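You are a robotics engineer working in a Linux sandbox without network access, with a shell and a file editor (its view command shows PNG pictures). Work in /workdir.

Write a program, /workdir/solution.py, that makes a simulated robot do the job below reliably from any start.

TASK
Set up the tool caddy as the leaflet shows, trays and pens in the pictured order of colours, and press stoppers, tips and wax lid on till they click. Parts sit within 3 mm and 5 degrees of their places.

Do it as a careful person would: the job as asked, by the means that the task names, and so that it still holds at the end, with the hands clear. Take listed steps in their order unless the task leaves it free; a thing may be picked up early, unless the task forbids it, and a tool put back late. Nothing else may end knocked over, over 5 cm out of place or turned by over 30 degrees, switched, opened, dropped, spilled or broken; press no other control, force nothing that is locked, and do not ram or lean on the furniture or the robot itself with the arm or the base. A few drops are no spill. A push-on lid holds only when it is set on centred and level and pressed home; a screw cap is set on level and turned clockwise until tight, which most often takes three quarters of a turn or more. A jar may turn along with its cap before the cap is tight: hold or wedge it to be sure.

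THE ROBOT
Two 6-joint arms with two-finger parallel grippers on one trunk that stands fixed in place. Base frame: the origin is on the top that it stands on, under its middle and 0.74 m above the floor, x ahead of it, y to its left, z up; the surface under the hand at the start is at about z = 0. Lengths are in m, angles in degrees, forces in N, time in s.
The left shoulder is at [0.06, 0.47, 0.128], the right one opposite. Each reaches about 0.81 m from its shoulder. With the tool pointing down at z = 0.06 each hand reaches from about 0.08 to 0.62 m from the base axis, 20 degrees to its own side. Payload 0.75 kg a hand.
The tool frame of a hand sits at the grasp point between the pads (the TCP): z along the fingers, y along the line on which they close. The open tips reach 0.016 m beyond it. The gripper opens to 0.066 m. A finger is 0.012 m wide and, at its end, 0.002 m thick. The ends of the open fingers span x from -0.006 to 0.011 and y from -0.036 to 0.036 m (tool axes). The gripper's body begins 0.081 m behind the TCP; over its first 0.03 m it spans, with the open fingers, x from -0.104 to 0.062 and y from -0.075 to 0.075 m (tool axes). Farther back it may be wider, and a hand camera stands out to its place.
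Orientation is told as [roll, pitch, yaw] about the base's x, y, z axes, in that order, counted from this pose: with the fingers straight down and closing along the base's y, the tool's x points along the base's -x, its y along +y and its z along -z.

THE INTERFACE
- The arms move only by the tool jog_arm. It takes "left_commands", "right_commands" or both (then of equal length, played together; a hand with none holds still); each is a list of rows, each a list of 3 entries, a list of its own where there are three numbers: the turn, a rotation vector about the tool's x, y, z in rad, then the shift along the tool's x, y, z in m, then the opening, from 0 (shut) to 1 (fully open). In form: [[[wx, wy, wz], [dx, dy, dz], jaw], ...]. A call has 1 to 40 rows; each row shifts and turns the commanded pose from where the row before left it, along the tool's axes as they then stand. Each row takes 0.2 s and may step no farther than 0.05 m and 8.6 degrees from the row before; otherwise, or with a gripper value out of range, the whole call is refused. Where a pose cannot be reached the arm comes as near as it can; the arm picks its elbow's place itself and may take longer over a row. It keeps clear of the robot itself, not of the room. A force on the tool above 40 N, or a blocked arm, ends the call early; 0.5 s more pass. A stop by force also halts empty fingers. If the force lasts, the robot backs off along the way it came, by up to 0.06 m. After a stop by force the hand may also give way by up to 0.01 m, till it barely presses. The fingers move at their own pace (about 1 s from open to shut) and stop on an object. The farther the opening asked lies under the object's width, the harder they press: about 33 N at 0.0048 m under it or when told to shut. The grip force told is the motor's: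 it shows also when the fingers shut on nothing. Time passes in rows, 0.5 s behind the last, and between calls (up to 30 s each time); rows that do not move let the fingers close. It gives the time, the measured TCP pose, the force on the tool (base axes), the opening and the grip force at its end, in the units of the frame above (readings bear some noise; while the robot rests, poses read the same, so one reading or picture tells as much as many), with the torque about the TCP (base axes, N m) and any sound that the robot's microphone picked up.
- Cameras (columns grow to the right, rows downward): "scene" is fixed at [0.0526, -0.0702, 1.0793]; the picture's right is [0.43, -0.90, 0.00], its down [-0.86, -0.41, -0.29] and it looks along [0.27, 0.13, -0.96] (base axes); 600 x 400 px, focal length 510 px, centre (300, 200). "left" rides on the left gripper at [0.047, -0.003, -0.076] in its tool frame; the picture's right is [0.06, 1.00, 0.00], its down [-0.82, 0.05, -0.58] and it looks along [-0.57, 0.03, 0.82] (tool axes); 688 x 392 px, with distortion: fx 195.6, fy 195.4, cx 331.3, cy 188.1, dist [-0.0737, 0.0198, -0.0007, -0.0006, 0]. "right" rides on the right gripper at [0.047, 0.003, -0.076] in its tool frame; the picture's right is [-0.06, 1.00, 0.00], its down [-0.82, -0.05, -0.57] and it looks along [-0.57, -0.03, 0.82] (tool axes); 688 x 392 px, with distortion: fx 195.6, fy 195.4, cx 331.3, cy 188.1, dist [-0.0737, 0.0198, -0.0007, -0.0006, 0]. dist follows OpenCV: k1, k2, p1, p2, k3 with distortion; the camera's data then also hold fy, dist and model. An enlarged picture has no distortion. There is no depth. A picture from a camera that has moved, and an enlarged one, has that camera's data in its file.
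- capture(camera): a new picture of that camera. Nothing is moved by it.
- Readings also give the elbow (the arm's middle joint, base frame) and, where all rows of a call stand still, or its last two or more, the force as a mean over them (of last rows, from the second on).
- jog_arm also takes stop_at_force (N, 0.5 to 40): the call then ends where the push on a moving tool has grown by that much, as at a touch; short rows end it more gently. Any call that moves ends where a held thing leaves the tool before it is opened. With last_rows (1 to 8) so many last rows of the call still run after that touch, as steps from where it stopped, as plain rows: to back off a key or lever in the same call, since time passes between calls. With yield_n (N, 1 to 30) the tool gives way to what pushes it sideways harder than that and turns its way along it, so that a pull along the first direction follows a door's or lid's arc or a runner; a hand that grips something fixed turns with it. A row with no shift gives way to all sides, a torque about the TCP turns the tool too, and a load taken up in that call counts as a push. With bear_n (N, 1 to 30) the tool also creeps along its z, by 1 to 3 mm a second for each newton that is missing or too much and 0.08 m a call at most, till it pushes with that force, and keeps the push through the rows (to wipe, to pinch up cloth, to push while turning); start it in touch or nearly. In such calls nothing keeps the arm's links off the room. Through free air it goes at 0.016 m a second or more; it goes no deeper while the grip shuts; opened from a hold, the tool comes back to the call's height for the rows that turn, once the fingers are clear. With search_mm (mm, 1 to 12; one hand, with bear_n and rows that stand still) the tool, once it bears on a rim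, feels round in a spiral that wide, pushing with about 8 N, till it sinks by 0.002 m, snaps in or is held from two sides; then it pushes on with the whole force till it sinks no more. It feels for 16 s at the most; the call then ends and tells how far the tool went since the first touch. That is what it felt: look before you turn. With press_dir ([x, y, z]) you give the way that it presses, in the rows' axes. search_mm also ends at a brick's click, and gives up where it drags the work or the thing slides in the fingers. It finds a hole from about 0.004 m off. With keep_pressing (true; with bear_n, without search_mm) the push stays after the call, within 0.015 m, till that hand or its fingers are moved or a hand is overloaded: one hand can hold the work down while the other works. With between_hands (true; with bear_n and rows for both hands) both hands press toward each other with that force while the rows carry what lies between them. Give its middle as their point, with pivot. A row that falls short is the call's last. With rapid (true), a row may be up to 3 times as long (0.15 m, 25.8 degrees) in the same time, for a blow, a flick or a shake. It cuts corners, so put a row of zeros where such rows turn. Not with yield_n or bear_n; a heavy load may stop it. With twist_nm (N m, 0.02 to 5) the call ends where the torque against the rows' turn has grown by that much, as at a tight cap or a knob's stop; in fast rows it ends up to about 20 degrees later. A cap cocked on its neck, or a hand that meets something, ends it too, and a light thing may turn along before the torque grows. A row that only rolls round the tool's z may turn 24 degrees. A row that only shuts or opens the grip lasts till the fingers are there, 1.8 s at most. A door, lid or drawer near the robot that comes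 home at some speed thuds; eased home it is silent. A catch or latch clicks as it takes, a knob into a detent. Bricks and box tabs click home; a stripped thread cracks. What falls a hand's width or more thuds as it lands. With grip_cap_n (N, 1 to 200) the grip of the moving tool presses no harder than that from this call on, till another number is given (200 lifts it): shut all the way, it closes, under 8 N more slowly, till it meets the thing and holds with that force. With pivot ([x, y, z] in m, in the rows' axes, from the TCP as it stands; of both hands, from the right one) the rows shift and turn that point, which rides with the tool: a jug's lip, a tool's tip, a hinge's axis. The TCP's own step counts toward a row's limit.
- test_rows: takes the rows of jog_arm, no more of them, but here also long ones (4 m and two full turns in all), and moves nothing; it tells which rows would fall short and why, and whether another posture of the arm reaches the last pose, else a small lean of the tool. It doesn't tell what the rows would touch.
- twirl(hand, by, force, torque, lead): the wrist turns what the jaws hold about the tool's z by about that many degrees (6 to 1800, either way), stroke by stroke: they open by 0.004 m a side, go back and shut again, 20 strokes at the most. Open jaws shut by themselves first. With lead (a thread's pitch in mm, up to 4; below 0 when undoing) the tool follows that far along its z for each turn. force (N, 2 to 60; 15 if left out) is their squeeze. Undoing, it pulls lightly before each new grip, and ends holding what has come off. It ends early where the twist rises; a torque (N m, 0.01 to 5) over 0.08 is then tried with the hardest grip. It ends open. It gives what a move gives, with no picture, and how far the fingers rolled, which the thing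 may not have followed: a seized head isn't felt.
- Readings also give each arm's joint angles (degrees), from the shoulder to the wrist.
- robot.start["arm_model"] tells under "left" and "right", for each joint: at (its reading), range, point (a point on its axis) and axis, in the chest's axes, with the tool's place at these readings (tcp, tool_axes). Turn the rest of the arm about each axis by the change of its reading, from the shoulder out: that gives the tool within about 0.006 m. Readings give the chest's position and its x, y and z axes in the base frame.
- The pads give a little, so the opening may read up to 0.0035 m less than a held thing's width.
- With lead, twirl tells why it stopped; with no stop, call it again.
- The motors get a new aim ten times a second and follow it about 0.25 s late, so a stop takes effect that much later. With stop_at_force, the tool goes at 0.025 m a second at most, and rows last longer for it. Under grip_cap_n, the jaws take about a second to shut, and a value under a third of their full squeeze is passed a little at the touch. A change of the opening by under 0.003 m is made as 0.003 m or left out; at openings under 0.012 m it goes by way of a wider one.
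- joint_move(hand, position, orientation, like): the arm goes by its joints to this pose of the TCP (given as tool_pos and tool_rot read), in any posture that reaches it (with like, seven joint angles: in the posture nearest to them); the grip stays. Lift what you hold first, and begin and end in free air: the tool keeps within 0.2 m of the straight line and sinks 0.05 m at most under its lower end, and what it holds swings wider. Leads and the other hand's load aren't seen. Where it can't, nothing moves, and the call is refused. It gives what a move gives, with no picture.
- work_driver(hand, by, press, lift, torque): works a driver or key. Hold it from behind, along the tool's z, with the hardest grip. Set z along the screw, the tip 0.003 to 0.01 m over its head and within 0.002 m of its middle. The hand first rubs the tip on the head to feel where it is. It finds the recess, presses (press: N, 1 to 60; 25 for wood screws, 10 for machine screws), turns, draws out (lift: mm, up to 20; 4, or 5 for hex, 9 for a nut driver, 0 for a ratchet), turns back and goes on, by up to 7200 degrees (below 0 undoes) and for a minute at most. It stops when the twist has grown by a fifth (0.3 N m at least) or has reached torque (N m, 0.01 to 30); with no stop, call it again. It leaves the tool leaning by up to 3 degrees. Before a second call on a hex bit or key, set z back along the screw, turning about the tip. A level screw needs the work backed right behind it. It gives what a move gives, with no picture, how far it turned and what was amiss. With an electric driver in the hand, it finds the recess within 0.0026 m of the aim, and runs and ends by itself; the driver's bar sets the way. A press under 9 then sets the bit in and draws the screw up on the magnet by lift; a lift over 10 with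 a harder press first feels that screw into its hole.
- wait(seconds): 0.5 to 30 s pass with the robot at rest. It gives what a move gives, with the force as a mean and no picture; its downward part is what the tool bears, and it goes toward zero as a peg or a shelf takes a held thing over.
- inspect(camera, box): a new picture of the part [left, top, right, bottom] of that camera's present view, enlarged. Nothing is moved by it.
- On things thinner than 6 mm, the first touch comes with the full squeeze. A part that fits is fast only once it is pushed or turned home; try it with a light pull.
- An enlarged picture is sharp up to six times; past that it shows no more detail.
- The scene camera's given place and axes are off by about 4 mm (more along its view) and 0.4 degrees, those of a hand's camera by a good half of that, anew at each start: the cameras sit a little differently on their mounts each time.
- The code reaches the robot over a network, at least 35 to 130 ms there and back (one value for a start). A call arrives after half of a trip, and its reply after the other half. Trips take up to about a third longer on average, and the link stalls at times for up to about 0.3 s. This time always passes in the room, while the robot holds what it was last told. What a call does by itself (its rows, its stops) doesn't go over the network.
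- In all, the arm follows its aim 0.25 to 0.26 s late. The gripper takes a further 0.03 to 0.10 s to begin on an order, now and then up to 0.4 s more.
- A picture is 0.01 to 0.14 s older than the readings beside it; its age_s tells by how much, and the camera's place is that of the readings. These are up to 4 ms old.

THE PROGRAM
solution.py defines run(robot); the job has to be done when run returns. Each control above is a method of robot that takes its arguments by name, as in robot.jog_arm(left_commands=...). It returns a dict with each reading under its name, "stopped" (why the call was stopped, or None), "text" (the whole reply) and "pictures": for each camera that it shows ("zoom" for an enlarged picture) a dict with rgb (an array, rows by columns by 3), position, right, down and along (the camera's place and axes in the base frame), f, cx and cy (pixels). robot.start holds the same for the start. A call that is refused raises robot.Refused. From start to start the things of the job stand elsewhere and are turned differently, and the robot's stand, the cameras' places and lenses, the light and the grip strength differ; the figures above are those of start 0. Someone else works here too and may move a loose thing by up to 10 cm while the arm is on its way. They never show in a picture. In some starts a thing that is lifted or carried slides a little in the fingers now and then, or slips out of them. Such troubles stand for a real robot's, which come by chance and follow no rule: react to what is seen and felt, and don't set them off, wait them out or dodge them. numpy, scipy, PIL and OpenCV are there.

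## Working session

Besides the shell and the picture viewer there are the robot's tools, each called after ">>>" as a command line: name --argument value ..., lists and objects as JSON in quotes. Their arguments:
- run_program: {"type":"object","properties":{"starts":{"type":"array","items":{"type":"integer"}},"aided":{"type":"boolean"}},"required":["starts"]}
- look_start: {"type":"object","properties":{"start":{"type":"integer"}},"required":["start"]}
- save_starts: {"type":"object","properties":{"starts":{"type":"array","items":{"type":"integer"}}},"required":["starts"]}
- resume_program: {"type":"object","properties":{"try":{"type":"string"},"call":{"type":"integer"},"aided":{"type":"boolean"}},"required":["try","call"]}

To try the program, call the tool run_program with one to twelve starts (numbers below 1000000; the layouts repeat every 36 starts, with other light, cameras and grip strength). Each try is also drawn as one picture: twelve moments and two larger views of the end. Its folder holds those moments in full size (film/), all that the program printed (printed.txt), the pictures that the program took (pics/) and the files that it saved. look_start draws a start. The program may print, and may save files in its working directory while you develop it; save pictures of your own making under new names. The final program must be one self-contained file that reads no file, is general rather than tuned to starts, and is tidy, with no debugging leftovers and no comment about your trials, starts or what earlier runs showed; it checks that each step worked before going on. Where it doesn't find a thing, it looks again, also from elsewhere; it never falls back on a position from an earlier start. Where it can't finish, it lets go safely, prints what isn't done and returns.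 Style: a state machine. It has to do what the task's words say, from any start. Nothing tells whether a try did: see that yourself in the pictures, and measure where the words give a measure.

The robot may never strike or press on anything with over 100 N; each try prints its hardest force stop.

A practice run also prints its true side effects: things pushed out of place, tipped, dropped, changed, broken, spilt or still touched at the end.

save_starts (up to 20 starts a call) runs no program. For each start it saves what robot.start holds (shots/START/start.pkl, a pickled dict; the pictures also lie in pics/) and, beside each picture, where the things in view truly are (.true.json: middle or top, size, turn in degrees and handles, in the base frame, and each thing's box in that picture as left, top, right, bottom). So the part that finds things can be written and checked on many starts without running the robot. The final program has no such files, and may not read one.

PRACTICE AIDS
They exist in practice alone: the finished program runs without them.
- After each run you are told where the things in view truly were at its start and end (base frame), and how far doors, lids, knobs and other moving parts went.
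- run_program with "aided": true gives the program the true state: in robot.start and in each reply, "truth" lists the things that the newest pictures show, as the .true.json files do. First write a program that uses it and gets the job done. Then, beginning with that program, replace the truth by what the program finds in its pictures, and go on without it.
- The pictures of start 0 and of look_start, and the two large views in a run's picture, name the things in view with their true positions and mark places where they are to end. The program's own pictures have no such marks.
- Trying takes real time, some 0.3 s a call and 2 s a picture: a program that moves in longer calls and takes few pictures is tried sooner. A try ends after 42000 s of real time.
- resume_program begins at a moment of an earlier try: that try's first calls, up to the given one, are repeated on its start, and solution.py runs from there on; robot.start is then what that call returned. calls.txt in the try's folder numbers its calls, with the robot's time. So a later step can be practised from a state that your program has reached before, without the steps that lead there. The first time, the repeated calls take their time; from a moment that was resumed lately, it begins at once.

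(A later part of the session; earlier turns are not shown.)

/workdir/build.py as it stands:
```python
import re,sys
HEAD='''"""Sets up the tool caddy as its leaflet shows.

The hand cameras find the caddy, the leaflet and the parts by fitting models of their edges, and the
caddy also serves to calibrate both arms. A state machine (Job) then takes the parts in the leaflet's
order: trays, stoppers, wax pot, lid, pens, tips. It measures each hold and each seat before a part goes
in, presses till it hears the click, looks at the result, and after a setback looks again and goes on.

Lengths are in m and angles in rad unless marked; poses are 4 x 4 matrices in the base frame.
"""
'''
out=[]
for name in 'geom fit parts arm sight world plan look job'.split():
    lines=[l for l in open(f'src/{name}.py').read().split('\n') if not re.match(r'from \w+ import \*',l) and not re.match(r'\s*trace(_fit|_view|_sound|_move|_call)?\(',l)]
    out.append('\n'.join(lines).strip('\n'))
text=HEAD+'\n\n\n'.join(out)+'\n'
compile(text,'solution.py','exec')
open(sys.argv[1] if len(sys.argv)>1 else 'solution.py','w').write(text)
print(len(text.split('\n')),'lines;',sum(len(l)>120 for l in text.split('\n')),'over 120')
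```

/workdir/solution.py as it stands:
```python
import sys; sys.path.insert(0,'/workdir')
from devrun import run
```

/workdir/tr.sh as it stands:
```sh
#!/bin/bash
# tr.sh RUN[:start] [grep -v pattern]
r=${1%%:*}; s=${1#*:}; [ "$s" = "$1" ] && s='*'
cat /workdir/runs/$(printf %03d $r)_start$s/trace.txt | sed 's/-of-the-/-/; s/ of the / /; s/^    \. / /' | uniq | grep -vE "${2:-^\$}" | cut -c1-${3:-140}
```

```bash
cd /workdir && ./tr.sh 64 "move|settle" 130 | head -120
```

```text
[486 t=816 cpu=0] insert tip purple pen
 miss [1.7 0.3 8.7] [-0.1 -0.7 0.2] force [1.8 2.3 4.8]
 miss [1.2 0.0 7.3] [0.1 -0.5 -0.1] force [2.3 4.3 7.2]
[490 t=822 cpu=0] press 
 miss [1.2 0.0 7.3] [0.1 -0.5 -0.1] force [2.3 4.3 7.2]
 miss [0.8 0.3 7.2] [-0.0 -0.3 0.0] force [-5.0 -7.1 2.0]
 fit 147_held-tip-purple-pen 0.87 [0.0 0.0 0.0][0.1 -0.0 0.1]
 miss [0.2 -0.3 7.5] [-0.3 -0.2 0.2] force [-4.5 -5.3 -2.1]
[493 t=824 cpu=0] withdraw 
 miss [0.2 -0.3 7.5] [-0.3 -0.2 0.2] force [-4.5 -5.3 -2.1]
 fit 148_held-tip-purple-pen 0.88 [0.0 0.0 0.0][0.0 -0.0 -0.0]
 miss [0.2 -0.3 7.5] [-0.3 -0.3 0.1] force [-4.5 -5.3 -2.1]
[495 t=827 cpu=0] align 
 fit 149_held-tip-purple-pen 0.87 [-0.0 0.0 -0.0][0.0 0.0 0.0]
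 fit 150_caddy 0.88 [0.3 0.1 0.4][-0.1 -0.2 -0.1]
 fit 151_caddy 0.96 [0.3 -0.2 0.3][0.0 0.4 0.2]
 fit 151_host-purple-pen 0.98 [0.2 -0.7 -0.0][-0.3 -0.0 0.0]
[498 t=827 cpu=1] insert tip purple pen
 miss [0.6 0.1 7.0] [0.1 -0.3 -0.1] force [3.3 4.7 7.0]
 miss [0.8 -0.1 7.0] [0.1 -0.5 -0.2] force [0.3 -2.7 5.3]
[503 t=834 cpu=1] press 
 miss [0.8 -0.1 7.0] [0.1 -0.5 -0.2] force [0.3 -2.7 5.3]
 miss [0.3 0.7 6.7] [0.2 -0.2 -0.1] force [-4.6 -6.3 2.7]
 fit 152_held-tip-purple-pen 0.87 [0.0 -0.0 0.0][-0.0 -0.0 0.0]
 miss [0.3 0.5 7.0] [0.1 -0.1 -0.0] force [0.0 2.4 -0.5]
[508 t=840 cpu=1] check tip purple pen
 fit 153_caddy 0.92 [-0.1 0.0 -0.6][0.0 -0.6 0.0]
 fit 153_seated-tip-purple-pen 0.90 [-0.1 0.5 6.4][0.4 0.0 1.0]
[510 t=843 cpu=1] tamp 
 fit 154_lying-tip-purple-pen 0.80 [-0.0 0.1 3.3][-0.2 0.4 -3.4]
 width 2.00 31.40
 miss [-0.6 -0.3 9.8] [-0.4 -0.2 -2.4] force [-0.0 -0.3 3.1]
 miss [-0.2 -0.2 9.8] [-0.1 -0.1 -0.5] force [0.3 0.0 6.2]
[520 t=860 cpu=1] check tip purple pen
 fit 155_caddy 0.86 [-0.4 -0.3 0.2][-0.1 0.0 -0.1]
 fit 155_seated-tip-purple-pen 0.87 [0.3 1.0 6.6][0.4 -0.7 2.9]
[522 t=862 cpu=1] tamp 
 fit 156_lying-tip-purple-pen 0.79 [-0.1 0.6 2.9][-0.1 -0.2 -2.7]
 width 2.00 31.00
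 miss [-1.1 0.5 9.4] [0.2 -0.1 0.2] force [1.2 -1.8 4.5]
 miss [0.4 0.7 9.3] [0.2 -0.4 0.1] force [-2.1 3.6 5.1]
[531 t=874 cpu=2] check tip purple pen
 fit 157_caddy 0.86 [-0.1 -0.4 0.0][-0.1 0.2 -0.1]
 fit 157_seated-tip-purple-pen 0.87 [-0.0 1.3 7.6][-0.8 -0.7 3.3]
[533 t=876 cpu=2] plan 
 plan left True 14.00 [-0.0 0.0 -1.0] [0.0 -0.0 -1.0]
[533 t=876 cpu=2] pick 
 fit 158_lying-tip-purple-pen 0.84 [-0.4 -0.2 -0.6][-0.5 0.3 -0.2]
 width 12.80 30.30
 fit 159_held-tip-purple-pen 0.83 [-0.1 0.2 -0.5][0.1 -0.2 -4.0]
[540 t=884 cpu=3] carry 
[541 t=885 cpu=3] align 
 fit 160_held-tip-purple-pen 0.82 [-0.0 -0.0 -0.1][0.0 0.0 0.1]
 fit 161_caddy 0.90 [0.1 0.7 -0.2][0.2 -0.2 -0.0]
 fit 162_caddy 0.88 [0.1 -0.0 0.0][0.0 -0.0 0.1]
 fit 162_host-purple-pen 0.70 [-0.1 2.3 0.0][1.2 0.0 0.0]
[544 t=885 cpu=3] insert tip purple pen
 miss [0.8 -0.3 6.5] [0.1 -0.0 0.2] force [1.4 -1.5 2.8]
 miss [1.3 0.8 5.7] [0.3 -0.3 0.2] force [5.4 -5.5 14.2]
[548 t=892 cpu=3] press 
 miss [1.3 0.8 5.7] [0.3 -0.3 0.2] force [5.4 -5.5 14.2]
 miss [-0.3 -0.0 5.0] [0.1 -0.0 -0.2] force [1.1 -1.4 8.4]
 miss [-0.1 0.6 4.5] [0.2 -0.2 0.1] force [2.8 -3.4 16.9]
 miss [-0.9 0.1 4.2] [0.0 0.0 0.1] force [0.3 0.4 16.0]
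 miss [-1.0 -0.0 2.8] [0.0 0.0 -0.2] force [0.1 0.6 19.6]
 miss [-0.3 0.3 2.7] [0.2 -0.1 0.1] force [-1.5 2.7 21.2]
 fit 163_held-tip-purple-pen 0.82 [0.0 -0.1 0.7][0.1 -0.2 0.6]
 miss [-0.3 0.4 3.2] [0.3 -0.1 0.7] force [1.5 -1.1 4.0]
[557 t=904 cpu=3] check tip purple pen
 fit 164_caddy 0.88 [-0.2 -0.3 0.2][-0.1 0.1 -0.1]
 fit 164_seated-tip-purple-pen 0.88 [0.2 1.3 5.1][0.9 -1.0 7.0]
[559 t=906 cpu=4] tamp 
 fit 165_lying-tip-purple-pen 0.80 [0.1 -0.1 0.7][0.7 -0.8 -2.4]
 width 2.00 30.80
 miss [-0.4 -0.1 7.2] [0.8 0.7 4.6] force [1.2 -1.0 3.9]
 miss [1.0 0.6 6.9] [0.1 -0.4 0.2] force [2.0 -2.4 11.8]
 miss [0.3 0.4 6.6] [0.1 -0.2 0.0] force [2.1 -1.7 15.3]
 miss [-0.6 0.2 5.7] [0.1 0.0 -0.1] force [3.2 -3.6 19.5]
 >> heard: snap
 miss [-0.8 -0.8 3.3] [0.1 0.1 -0.0] force [2.4 -1.9 20.9]
[571 t=927 cpu=4] check tip purple pen
 fit 166_caddy 0.87 [0.7 -0.4 -0.1][-0.1 -0.0 0.3]
 fit 166_seated-tip-purple-pen 0.88 [-0.3 -0.2 1.1][0.2 -0.6 3.0]
[573 t=929 cpu=4] check_blade 
 fit 167_seated-tip-purple-pen 0.85 [0.0 0.5 0.9][1.4 -0.1 1.2]
 askew 1.97
[575 t=932 cpu=4] choose 
[575 t=932 cpu=4] locate tip orange pen
```

```bash
cd /workdir && echo '{"halt":"sum(t.setbacks for t in job.world.things)+job.setbacks>7"}' > conf.json && python build.py && python names.py solution.py | head -20; wc -l solution.py; awk 'length>120' solution.py | wc -l; cp solution.py built_065.py; diff built_059.py solution.py
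```

```text
2601 lines; 0 over 120
unused local fit_pose share
unused local finger_corners inner
unused local finger_corners outer
unused local colour_masks saturation
unused local finger_mask tool
unused local finger_mask heights
unused local find_leaflet standing
unused local find_leaflet step
unused local find_leaflet turn
unused local find_leaflet x
unused local find_leaflet y
unused local find_leaflet now
unused local read_order hue
unused local read_order saturation
unused local on_its_ground across
unused local outline_guesses middle
unused local sightings most
unused local hand_points heights
unused local free low
unused local free high
2600 solution.py
0
2175c2175
< MOST_SETBACKS, MOST_TRIES = 8, 3
---
> MOST_SETBACKS, MOST_TRIES, MOST_TAMPS = 8, 3, 2
2455c2455
<         """Looks at a part that was let go in its seat."""
---
>         """Looks at a part that was let go in its seat; one that sits amiss or won't click is set in anew."""
2468c2468
<         if amiss and not thing.clicked and kind is not TIP:
---
>         if not thing.clicked and (amiss and kind is not TIP or thing.tamps >= MOST_TAMPS):
2474,2476c2474
<         if thing.loose and thing.tamps < 3:
<             return self.tamp
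<         return self.check_blade if kind is TIP else self.choose
---
>         return self.tamp if thing.loose else self.check_blade if kind is TIP else self.choose
```

```bash
cd /workdir && sed -n 1,520p solution.py
```

```text
"""Sets up the tool caddy as its leaflet shows.

The hand cameras find the caddy, the leaflet and the parts by fitting models of their edges, and the
caddy also serves to calibrate both arms. A state machine (Job) then takes the parts in the leaflet's
order: trays, stoppers, wax pot, lid, pens, tips. It measures each hold and each seat before a part goes
in, presses till it hears the click, looks at the result, and after a setback looks again and goes on.

Lengths are in m and angles in rad unless marked; poses are 4 x 4 matrices in the base frame.
"""
import contextlib
import itertools
import math

import cv2
import numpy as np

# ---------------------------------------------------------------- geometry

RAD = math.pi / 180
X, Y, Z = np.eye(3)
TOOL_DOWN = np.diag([-1.0, 1.0, -1.0])


def unit(v):
    v = np.asarray(v, float)
    return v / (np.linalg.norm(v) + 1e-12)


def rot(w):
    """Rotation matrix of a rotation vector."""
    return cv2.Rodrigues(np.asarray(w, float).reshape(3, 1))[0]


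def rotvec(R):
    return cv2.Rodrigues(np.ascontiguousarray(R[:3, :3], float))[0].ravel()


def rx(a):
    c, s = math.cos(a), math.sin(a)
    return np.array([[1, 0, 0], [0, c, -s], [0, s, c]])


def ry(a):
    c, s = math.cos(a), math.sin(a)
    return np.array([[c, 0, s], [0, 1, 0], [-s, 0, c]])


def rz(a):
    c, s = math.cos(a), math.sin(a)
    return np.array([[c, -s, 0], [s, c, 0], [0, 0, 1]])


def pose(R=None, p=None):
    T = np.eye(4)
    if R is not None:
        T[:3, :3] = R
    if p is not None:
        T[:3, 3] = p
    return T


def inv(T):
    R = T[:3, :3].T
    return pose(R, -R @ T[:3, 3])


def apply(T, P):
    return np.asarray(P, float) @ T[:3, :3].T + T[:3, 3]


def shifted(T, d):
    """The pose moved by d in the base frame."""
    return pose(T[:3, :3], T[:3, 3] + np.asarray(d, float))


def gap(A, B):
    """Distance (m) and angle (rad) between two poses."""
    return (float(np.linalg.norm(A[:3, 3] - B[:3, 3])),
            float(np.linalg.norm(rotvec(A[:3, :3].T @ B[:3, :3]))))


def blend(A, B, s):
    w = rotvec(A[:3, :3].T @ B[:3, :3])
    return pose(A[:3, :3] @ rot(w * s), A[:3, 3] + s * (B[:3, 3] - A[:3, 3]))


def heading(v):
    return math.atan2(v[1], v[0])


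def from_rpy(rpy):
    r, p, y = np.asarray(rpy, float) * RAD
    return rz(y) @ ry(p) @ rx(r) @ TOOL_DOWN


def to_rpy(R):
    M = R[:3, :3] @ TOOL_DOWN
    return [math.atan2(M[2, 1], M[2, 2]) / RAD,
            -math.asin(max(-1.0, min(1.0, M[2, 0]))) / RAD,
            math.atan2(M[1, 0], M[0, 0]) / RAD]


# -------------------------------------------------------------- kinematics

class Chain:
    """Kinematics of one arm: six joints with a spherical wrist."""

    UPPER_BEND = math.atan2(0.06, 0.3)
    FLANGE = np.array([[0.0, 0, 1], [0, 1, 0], [-1, 0, 0]])
    USED = [0, 1, 3, 4, 5, 6]

    def __init__(self, model, chest):
        points = np.array(model["point"])
        self.side = 1.0 if model["axis"][0][2] > 0 else -1.0
        self.shoulder = points[1] + np.asarray(chest)
        self.upper = float(np.linalg.norm(points[3] - points[1]))
        self.fore = float(np.linalg.norm(points[5] - points[3]))
        self.hand = float(np.linalg.norm(np.array(model["tcp"]) - points[5]))
        self.low, self.high = (np.array(model["range"])[self.USED] * RAD).T

    def frames(self, q):
        """Joint axes, a point on each, and the pose of the tool."""
        s = self.side
        R1 = rz(s * q[0])
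        lean = q[1] + self.UPPER_BEND
        elbow = self.shoulder + self.upper * (R1 @ [math.sin(lean), 0, math.cos(lean)])
        R3 = R1 @ ry(q[1] + q[2] - math.pi / 2)
        wrist = elbow + self.fore * R3[:, 0]
        R4 = R3 @ rx(s * q[3])
        R6 = R4 @ ry(q[4]) @ rx(s * q[5])
        axes = np.array([s * Z, R1[:, 1], R1[:, 1], s * R3[:, 0], R4[:, 1], s * R6[:, 0]])
        points = np.array([self.shoulder, self.shoulder, elbow, wrist, wrist, wrist])
        return axes, points, pose(R6 @ self.FLANGE, wrist + self.hand * R6[:, 0])

    def forward(self, q):
        return self.frames(q)[2]

    def jacobian(self, q):
        """Rows: the tool's shift, then its turn, both in base axes."""
        axes, points, T = self.frames(q)
        return np.vstack([np.cross(axes, T[:3, 3] - points).T, axes.T])

    def solve(self, T):
        """Joint angles for a tool pose (elbow up), ranges unchecked; None beyond reach."""
        d = T[:3, 3] - self.hand * T[:3, 2] - self.shoulder
        a, b, c = self.upper, self.fore, math.sqrt(d @ d)
        if not abs(a - b) + 0.02 < c < a + b:
            return None
        turn = math.atan2(d[1], d[0])
        lean = (math.atan2(math.hypot(d[0], d[1]), d[2])
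                - math.acos((a * a + c * c - b * b) / (2 * a * c)))
        q2 = lean - self.UPPER_BEND
        q3 = math.pi - math.acos((a * a + b * b - c * c) / (2 * a * b)) + self.UPPER_BEND
        M = (rz(turn) @ ry(q2 + q3 - math.pi / 2)).T @ T[:3, :3] @ self.FLANGE.T
        q5 = math.acos(max(-1.0, min(1.0, M[0, 0])))
        q4 = math.atan2(M[1, 0], -M[2, 0])
        q6 = math.atan2(M[0, 1], M[0, 2])
        s = self.side
        return np.array([s * turn, q2, q3, s * q4, q5, s * q6])

    def margin(self, q):
        return float(min((q - self.low).min(), (self.high - q).min()))


# ------------------------------------------------------ pictures and models

class View:
    """An undistorted picture with its pinhole camera (pose: camera to base)."""

    def __init__(self, picture, camera_pose=None):
        self.rgb = np.ascontiguousarray(picture["rgb"])
        self.height, self.width = self.rgb.shape[:2]
        self.f = float(picture["f"])
        self.centre = np.array([picture["cx"], picture["cy"]], float) - 0.5
        self.pose = camera_of(picture) if camera_pose is None else camera_pose
        self.cache = {}

    def project(self, P):
        C = apply(inv(self.pose), P)
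        return self.f * C[..., :2] / np.maximum(C[..., 2:], 1e-4) + self.centre

    def rays(self, uv):
        d = (np.asarray(uv, float) - self.centre) / self.f
        return np.concatenate([d, np.ones(d.shape[:-1] + (1,))], -1) @ self.pose[:3, :3].T

    def on_level(self, uv, z):
        """Where the rays through these pixels meet the level plane at height z."""
        d, eye = self.rays(uv), self.pose[:3, 3]
        return eye + d * ((z - eye[2]) / np.minimum(d[..., 2:], -1e-6))

    def inside(self, uv, border=0):
        return ((uv[..., 0] >= border) & (uv[..., 0] <= self.width - 1 - border)
                & (uv[..., 1] >= border) & (uv[..., 1] <= self.height - 1 - border))

    def pixels_per_m(self, point):
        return self.f / max(0.02, apply(inv(self.pose), point)[2])

    def smooth(self, sigma):
        """Blurred brightness and two colour differences."""
        if sigma not in self.cache:
            mix = np.array([[0.33, 0.34, 0.33], [0.7, -0.7, 0], [0.4, 0.4, -0.8]], np.float32)
            image = cv2.transform(self.rgb.astype(np.float32), mix)
            self.cache[sigma] = cv2.GaussianBlur(image, (0, 0), sigma)
        return self.cache[sigma]


def camera_of(picture):
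    u, _, vt = np.linalg.svd(np.array([picture["right"], picture["down"], picture["along"]]).T)
    return pose(u @ vt, picture["position"])


def sample(image, uv):
    uv = np.asarray(uv, np.float32)
    flat = uv.reshape(-1, 2)
    rows = len(flat) // 1024 + 1
    grid = np.zeros((rows * 1024, 2), np.float32)
    grid[:len(flat)] = flat
    out = cv2.remap(image, grid.reshape(rows, 1024, 2), None, cv2.INTER_LINEAR,
                    borderMode=cv2.BORDER_REPLICATE)
    return out.reshape((-1,) + image.shape[2:])[:len(flat)].reshape(uv.shape[:-1] + image.shape[2:])


class Shape:
    """A body as its edges (with both face normals) and its triangles."""

    def __init__(self):
        self.edges = np.zeros((0, 4, 3))
        self.weight = np.zeros(0)
        self.outline_only = np.zeros(0, bool)
        self.triangles = np.zeros((0, 3, 3))

    def loft(self, rings, weights=None, sides=1.0, curved=False, ends=(-Z, Z), caps=(True, True)):
        """Adds the surface through rings that run anticlockwise, seen from the last one."""
        rings = np.asarray(rings, float)
        after = np.roll(rings, -1, 1)
        normals = np.cross(after[1:] - rings[:-1], rings[1:] - after[:-1])
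        normals /= np.linalg.norm(normals, axis=2, keepdims=True) + 1e-15
        count = rings.shape[1]
        faces = np.concatenate([np.broadcast_to(ends[0], (1, count, 3)), normals,
                                np.broadcast_to(ends[1], (1, count, 3))])
        weights = np.ones(len(rings)) if weights is None else np.asarray(weights, float)
        sides = np.broadcast_to(sides, (len(rings) - 1, count))
        around = np.stack([rings, after, faces[:-1], faces[1:]], 2).reshape(-1, 4, 3)
        upward = np.stack([rings[:-1], rings[1:], normals, np.roll(normals, 1, 1)], 2).reshape(-1, 4, 3)
        weight = np.r_[np.repeat(weights, count), sides.ravel()]
        outline = np.r_[np.repeat(weights < 0, count), np.full(len(upward), curved) | (sides.ravel() < 0)]
        keep = weight != 0
        self.edges = np.concatenate([self.edges, np.concatenate([around, upward])[keep]])
        self.weight = np.r_[self.weight, np.abs(weight[keep])]
        self.outline_only = np.r_[self.outline_only, outline[keep]]
        coarse = rings[:, ::3] if curved else rings
        after = np.roll(coarse, -1, 1)
        parts = [self.triangles,
                 np.stack([coarse[:-1], after[:-1], after[1:]], 2).reshape(-1, 3, 3),
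                 np.stack([coarse[:-1], after[1:], coarse[1:]], 2).reshape(-1, 3, 3)]
        for ring, capped in zip(coarse[[0, -1]], caps):
            if capped:
                parts.append(np.stack([np.broadcast_to(ring[0], ring[2:].shape), ring[1:-1], ring[2:]], 1))
        self.triangles = np.concatenate(parts)
        return self

    def prism(self, outline, low, high, **options):
        return self.loft([level(outline, low), level(outline, high)], **options)

    def hollow(self, outline, low, high, **options):
        """Adds a pocket that is open at the top."""
        return self.loft([level(outline, low)[::-1], level(outline, high)[::-1]],
                         ends=(Z, Z), caps=(False, False), **options)

    def turned(self, profile, **options):
        """Adds a body of revolution from (radius, height) pairs."""
        return self.loft([level(circle(r), z) for r, z in profile], curved=True, **options)

    @property
    def vertices(self):
        return self.triangles.reshape(-1, 3)

    def points(self, eye, spacing):
        """Points on the edges that face the eye: edge numbers and places along them."""
        a, b, n1, n2 = self.edges.transpose(1, 0, 2)
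        sight = eye - (a + b) / 2
        sight /= np.linalg.norm(sight, axis=1, keepdims=True)
        front1, front2 = (n1 * sight).sum(1) > 0, (n2 * sight).sum(1) > 0
        concave = (np.cross(n1, n2) * (b - a)).sum(1) > 1e-9
        seen = np.where(self.outline_only, (front1 ^ front2) & ~concave,
                        np.where(concave, front1 & front2, front1 | front2))
        length = np.linalg.norm(np.cross(b - a, sight), axis=1) * seen
        ends = np.cumsum(length)
        marks = np.arange(spacing / 2, ends[-1], spacing)
        index = np.searchsorted(ends, marks)
        return index, 1 - (ends[index] - marks) / length[index]

    def at(self, index, share):
        a, b = self.edges[index, 0], self.edges[index, 1]
        return a + share[:, None] * (b - a), (b - a) / np.linalg.norm(b - a, axis=1, keepdims=True)

    def hides(self, P, eye, clear=0.0006):
        """Which of the points (in this shape's frame) the shape hides from the eye."""
        a, b, c = (self.triangles - eye).transpose(1, 0, 2)
        sides = np.stack([np.cross(a, b), np.cross(b, c), np.cross(c, a)])
        volume = (sides[0] * c).sum(1)
        sides = (sides * np.sign(volume)[:, None]).astype(np.float32)
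        d = P - eye
        reach = np.linalg.norm(d, axis=1)
        s0, s1, s2 = (d / reach[:, None]).astype(np.float32) @ sides.transpose(0, 2, 1)
        hit = (s0 > 0) & (s1 > 0) & (s2 > 0)
        return (hit & (np.abs(volume) < (s0 + s1 + s2) * (reach[:, None] - clear))).any(1)


def level(outline, z):
    outline = np.asarray(outline, float)
    return np.c_[outline, np.full(len(outline), z)]


def circle(radius, centre=(0, 0), count=48):
    a = np.arange(count) * 2 * math.pi / count
    return np.c_[np.cos(a), np.sin(a)] * radius + centre


def rectangle(x0, x1, y0, y1):
    return np.array([[x0, y0], [x1, y0], [x1, y1], [x0, y1]], float)


def mirrored(half):
    """A whole outline from its right half, given from front to back."""
    half = np.asarray(half, float)
    return np.vstack([half, half[::-1] * [-1, 1]])


# ------------------------------------------------------------ edge fitting

def cover(view, bodies, grow=0):
    """Mask of the pixels that convex bodies (arrays of corners in the base frame) cover."""
    mask = np.zeros((view.height, view.width), np.uint8)
    for corners in bodies:
        ahead = apply(inv(view.pose), corners)[:, 2] > 0.004
        if ahead.sum() >= 3:
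            uv = np.clip(view.project(corners[ahead]), -8000, 8000)
            cv2.fillConvexPoly(mask, cv2.convexHull(np.round(uv).astype(np.int32)), 1)
    return cv2.dilate(mask, np.ones((2 * grow + 1,) * 2, np.uint8)) if grow else mask


class Trace:
    """The visible edge points of posed shapes in one view, and the picture's edges near them."""

    def __init__(self, view, T, group, blockers=(), mask=None, count=320):
        self.view = view
        bodies = [(shape, T @ place) for shape, place in group] + list(blockers)
        eye = view.pose[:3, 3]
        middle = view.on_level([view.width / 2, view.height / 2], T[2, 3])
        size = max(np.ptp(shape.vertices, axis=0).max() for shape, _ in group)
        near = T[:3, 3] if size < 0.15 or np.linalg.norm(middle - T[:3, 3]) > 0.2 else middle
        self.scale = view.pixels_per_m(near)
        spacing = max(3.0 / self.scale, min(size, view.width / self.scale) / 90)
        found = []
        for shape, place in group:
            index, share = shape.points(apply(inv(T @ place), eye), spacing)
            P, D = shape.at(index, share)
            found.append(np.c_[apply(place, P), D @ place[:3, :3].T, shape.weight[index]])
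        rows = np.vstack(found)
        world = apply(T, rows[:, :3])
        uv = view.project(world)
        keep = view.inside(uv, 3) & (apply(inv(view.pose), world)[:, 2] > 0.02)
        if mask is not None:
            keep &= sample(mask, uv) == 0
        rows = rows[keep]
        rows = rows[np.unique(np.linspace(0, len(rows) - 1, min(len(rows), 2 * count)).astype(int))]
        for shape, place in bodies:
            if len(rows):
                back = inv(place)
                rows = rows[~shape.hides(apply(back @ T, rows[:, :3]), apply(back, eye))]
        self.P, self.D, self.weight = rows[:, :3], rows[:, 3:6], rows[:, 6]

    def __len__(self):
        return len(self.P)

    def lines(self, T):
        """Picture positions and unit normals of the points at this pose."""
        uv = self.view.project(apply(T, self.P))
        along = self.view.project(apply(T, self.P + 1e-4 * self.D)) - uv
        along /= np.linalg.norm(along, axis=1, keepdims=True) + 1e-12
        return uv, along[:, ::-1] * [1, -1]

    def search(self, T, radius, most=4):
        """Finds the strongest edges of the picture across each point, within radius pixels."""
        self.uv, self.normal = self.lines(T)
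        step = 0.5 if radius <= 8 else 1.0 if radius <= 20 else 2.0
        steps = np.arange(-radius - 2 * step, radius + 2.5 * step, step)
        across = self.uv[:, None] + steps[:, None] * self.normal[:, None]
        along = self.normal[:, None, ::-1] * [1, -1] * (1 + step)
        image = self.view.smooth(0.4 + 0.8 * step)
        profile = sum(sample(image, across + k * along) for k in (-1, 0, 1)) / 3
        slope = np.linalg.norm(profile[:, 2:] - profile[:, :-2], axis=2) / (2 * step)
        before, here, behind = slope[:, :-2], slope[:, 1:-1], slope[:, 2:]
        contrast = here * (0.6 + 0.8 * step) / (25 + profile[:, 2:-2, 0])
        contrast = np.where((here >= before) & (here > behind), contrast, 0)
        best = np.argsort(-contrast, axis=1)[:, :most]
        pick = lambda a: np.take_along_axis(a, best, 1)
        bend = np.minimum(pick(before) - 2 * pick(here) + pick(behind), -1e-6)
        self.offset = steps[2:-2][best] + step * np.clip((pick(before) - pick(behind)) / (2 * bend), -1, 1)
        self.strength = pick(contrast) ** 2 / (pick(contrast) ** 2 + 0.02 ** 2)

    def match(self, T, sigma):
        """Distance to the likeliest edges, the weight of each point, and the Jacobian."""
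        M = inv(self.view.pose) @ T
        C = apply(M, self.P)
        uv = self.view.f * C[:, :2] / C[:, 2:] + self.view.centre
        miss = self.offset - ((uv - self.uv) * self.normal).sum(1, keepdims=True)
        likely = self.strength * np.exp(-0.5 * (miss / sigma) ** 2)
        total = likely.sum(1) + 1e-9
        pull = np.c_[self.normal, -(self.normal * C[:, :2]).sum(1) / C[:, 2]] * (self.view.f / C[:, 2:])
        pull = pull @ M[:3, :3]
        return ((likely * miss).sum(1) / total, self.weight * total / (total + 0.3),
                np.c_[pull, np.cross(self.P, pull)])

    def best_shift(self, T, radius):
        """The shift in the picture, within radius pixels, that puts most points on edges."""
        step = max(1.0, radius / 12)
        image = self.view.smooth(round(0.4 + 0.6 * step, 1))
        light = (0.6 + 0.6 * step) / (25 + image[..., :1])
        gx = cv2.Sobel(image, -1, 1, 0, ksize=1) * light / 2
        gy = cv2.Sobel(image, -1, 0, 1, ksize=1) * light / 2
        tensor = np.stack([(gx * gx).sum(2), (gx * gy).sum(2), (gy * gy).sum(2)], 2)
        few = slice(None, None, 1 + len(self) // 160)
        uv, n = (a[few] for a in self.lines(T))
        span = np.arange(-radius, radius + step / 2, step)
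        shifts = np.stack(np.meshgrid(span, span), -1).reshape(-1, 2)
        t = sample(tensor, uv + shifts[:, None])
        across = t[..., 0] * n[:, 0] ** 2 + 2 * t[..., 1] * n[:, 0] * n[:, 1] + t[..., 2] * n[:, 1] ** 2
        power = np.maximum(across - 3 * (t[..., 0] + t[..., 2] - across), 0)
        score = (power / (power + 0.035 ** 2)) @ self.weight[few]
        return shifts[np.argmax(score * (1 - 0.12 * (shifts ** 2).sum(1) / radius ** 2))]


def nudged(T, step):
    return T @ pose(rot(step[3:]), step[:3])


def offset_of(T0, T):
    D = inv(T0) @ T
    return np.r_[D[:3, 3], rotvec(D)]


class Fit:
    """A fitted pose, the share of edge points that the picture bears out, and its information."""

    def __init__(self, T, score=0.0, information=None, traces=()):
        self.T, self.score, self.traces = T, score, traces
        self.information = np.zeros((6, 6)) if information is None else information


def best_fit(fits):
    return max(fits, key=lambda fit: fit.score)


def fit_pose(views, group, T0, prior, reach, blockers=(), masks=None, slide=0.0):
    """Fits rigidly joined shapes to the edges in the views.

    prior is the 6 x 6 information about the pose (shift, then turn, in its own axes),
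    reach how far (m) an edge may lie from its guess, slide how far the whole may.
    """
    masks = masks or [None] * len(views)
    T = T0

    def visible():
        found = [Trace(v, T, group, blockers, m) for v, m in zip(views, masks)]
        return [t for t in found if len(t) >= 12]

    traces = visible()
    if traces and slide:
        first = traces[0]
        shift = first.best_shift(T, max(4.0, slide * first.scale))
        _, normal = first.lines(T)
        first.search(T, 2)
        J = first.match(T, 1.0)[2]
        H = J.T @ J / len(J) * 4 + prior + np.diag([0, 0, 0, 1e5, 1e5, 1e5])
        T = nudged(T, np.linalg.solve(H, J.T @ (normal @ shift) / len(J) * 4))
        traces = visible()
    H = np.zeros((6, 6))
    for stage, share in enumerate((1.0, 0.45, 0.0)):
        if stage == 2:
            traces = visible()
        if not traces:
            return Fit(T0)
        radii = [float(np.clip(reach * share * t.scale, 3.0, 40.0)) for t in traces]
        for t, radius in zip(traces, radii):
            t.search(T, radius)
        for narrowing in (0.55, 0.55, 0.45, 0.45, 0.35, 0.3, 0.25, 0.25):
            H, g = np.zeros((6, 6)), np.zeros(6)
            for t, radius in zip(traces, radii):
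                sigma = max(0.8, radius * narrowing)
                miss, weight, J = t.match(T, sigma)
                weight = weight * min(1.0, 40 / len(t)) / (0.5 * sigma) ** 2
                H += (J.T * weight) @ J
                g += J.T @ (weight * miss)
            T = nudged(T, np.linalg.solve(H + prior, g - prior @ offset_of(T0, T)))
    weights = [t.match(T, 1.0)[1].sum() * 1.3 / t.weight.sum() for t in traces]
    return Fit(T, float(np.average(weights, weights=[len(t) for t in traces])), H, traces)


def freed(information, roll):
    """The information about a pose that may also have rolled by so many degrees about its own z."""
    return np.linalg.inv(np.linalg.inv(information) + np.diag([0, 0, 0, 0, 0, (roll * RAD) ** 2]))


def spread(shift, turn, frame=np.eye(4)):
    """Information for a pose of which a frame is known to these shifts (m) and turns (degrees) in its own axes."""
    into = np.kron(np.eye(2), frame[:3, :3].T)
    into[:3, 3:] = frame[:3, :3].T @ np.cross(np.eye(3), frame[:3, 3]).T
    return into.T @ np.diag(1 / np.r_[np.broadcast_to(shift, 3), np.broadcast_to(turn, 3) * RAD] ** 2) @ into


# ---------------------------------------------------- the things of the job

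MM = 0.001
POCKET_FLOOR = 0.012
TRAY_SEATS = [pose(None, [x * MM, -0.026, POCKET_FLOOR]) for x in (-96, -32, 32, 96)]
PEN_SEATS = [pose(None, [x * MM, 0.058, POCKET_FLOOR]) for x in (-96, -36, 24)]
POT_SEAT = pose(None, [0.096, 0.058, POCKET_FLOOR])
STOPPER_SEAT = pose(None, [0, 0.0371, 0.003])
```

```bash
cd /workdir && grep -nE "trace|print\(|open\(|pickle|import |start [0-9]|debug|TODO|truth|imwrite|\.save" solution.py; grep -nE "^\s*#" solution.py
```

```text
10:import contextlib
11:import itertools
12:import math
14:import cv2
15:import numpy as np
447:    def __init__(self, T, score=0.0, information=None, traces=()):
448:        self.T, self.score, self.traces = T, score, traces
469:    traces = visible()
470:    if traces and slide:
471:        first = traces[0]
478:        traces = visible()
482:            traces = visible()
483:        if not traces:
485:        radii = [float(np.clip(reach * share * t.scale, 3.0, 40.0)) for t in traces]
486:        for t, radius in zip(traces, radii):
490:            for t, radius in zip(traces, radii):
497:    weights = [t.match(T, 1.0)[1].sum() * 1.3 / t.weight.sum() for t in traces]
498:    return Fit(T, float(np.average(weights, weights=[len(t) for t in traces])), H, traces)
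617:        return min(self.alike(T), key=lambda A: -np.trace(A[:3, :3].T @ other[:3, :3]))
678:    def open(self):
1771:        like = lambda g, arm, R: g.arm is arm and np.trace(R.T @ (T @ g.G)[:3, :3]) > 1 + 2 * math.cos(20 * RAD)
2118:        if sum(map(len, fit.traces)) < 30:
2551:        print(f"{self.thing.name if self.thing else 'job'}: {why}")
2587:            print("Nothing is done.")
2589:            print("Not done: " + ", ".join(left) if left else "The caddy is set up.")
17:# ---------------------------------------------------------------- geometry
103:# -------------------------------------------------------------- kinematics
165:# ------------------------------------------------------ pictures and models
330:# ------------------------------------------------------------ edge fitting
513:# ---------------------------------------------------- the things of the job
524:# The rest's rails and plate: from and to where along a pen that lies on it, and their height.
705:# ------------------------------------------------------------------ the hand
708:# Sections of a finger: z, the span in x, and its inner and outer face beyond the opening.
728:# ---------------------------------------------------------------- the arms
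741:    # Prior spreads: the stand's shift and turn, the joints' zeros, the camera's shift and turn.
760:    # Kinematics
794:    # Friction
812:    # Commands
927:    # Pictures
959:# ------------------------------------------------------------------- seeing
961:# Hue (degrees), the spread allowed in it, and the least saturation, with the table taken as grey.
1154:# -------------------------------------------------------------- the leaflet
1156:# The leaflet's frame lies in the middle of its lower edge: x to the reader's right, y up the sheet.
1159:# Printed areas, in mm from the top left corner, with their darkness.
1244:# ---------------------------------------------------------- finding a part
1366:# ------------------------------------------------------ the room and routes
1664:# -------------------------------------------------------- choosing a grasp
1890:# ------------------------------------------------------------ looking about
1938:    # The caddy
2004:    # The leaflet
2034:    # The parts
2173:# ------------------------------------------------------------------ the job
2196:    # Getting ready
2242:    # Taking a part
2328:    # Putting it in its place
2500:    # After a setback
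```

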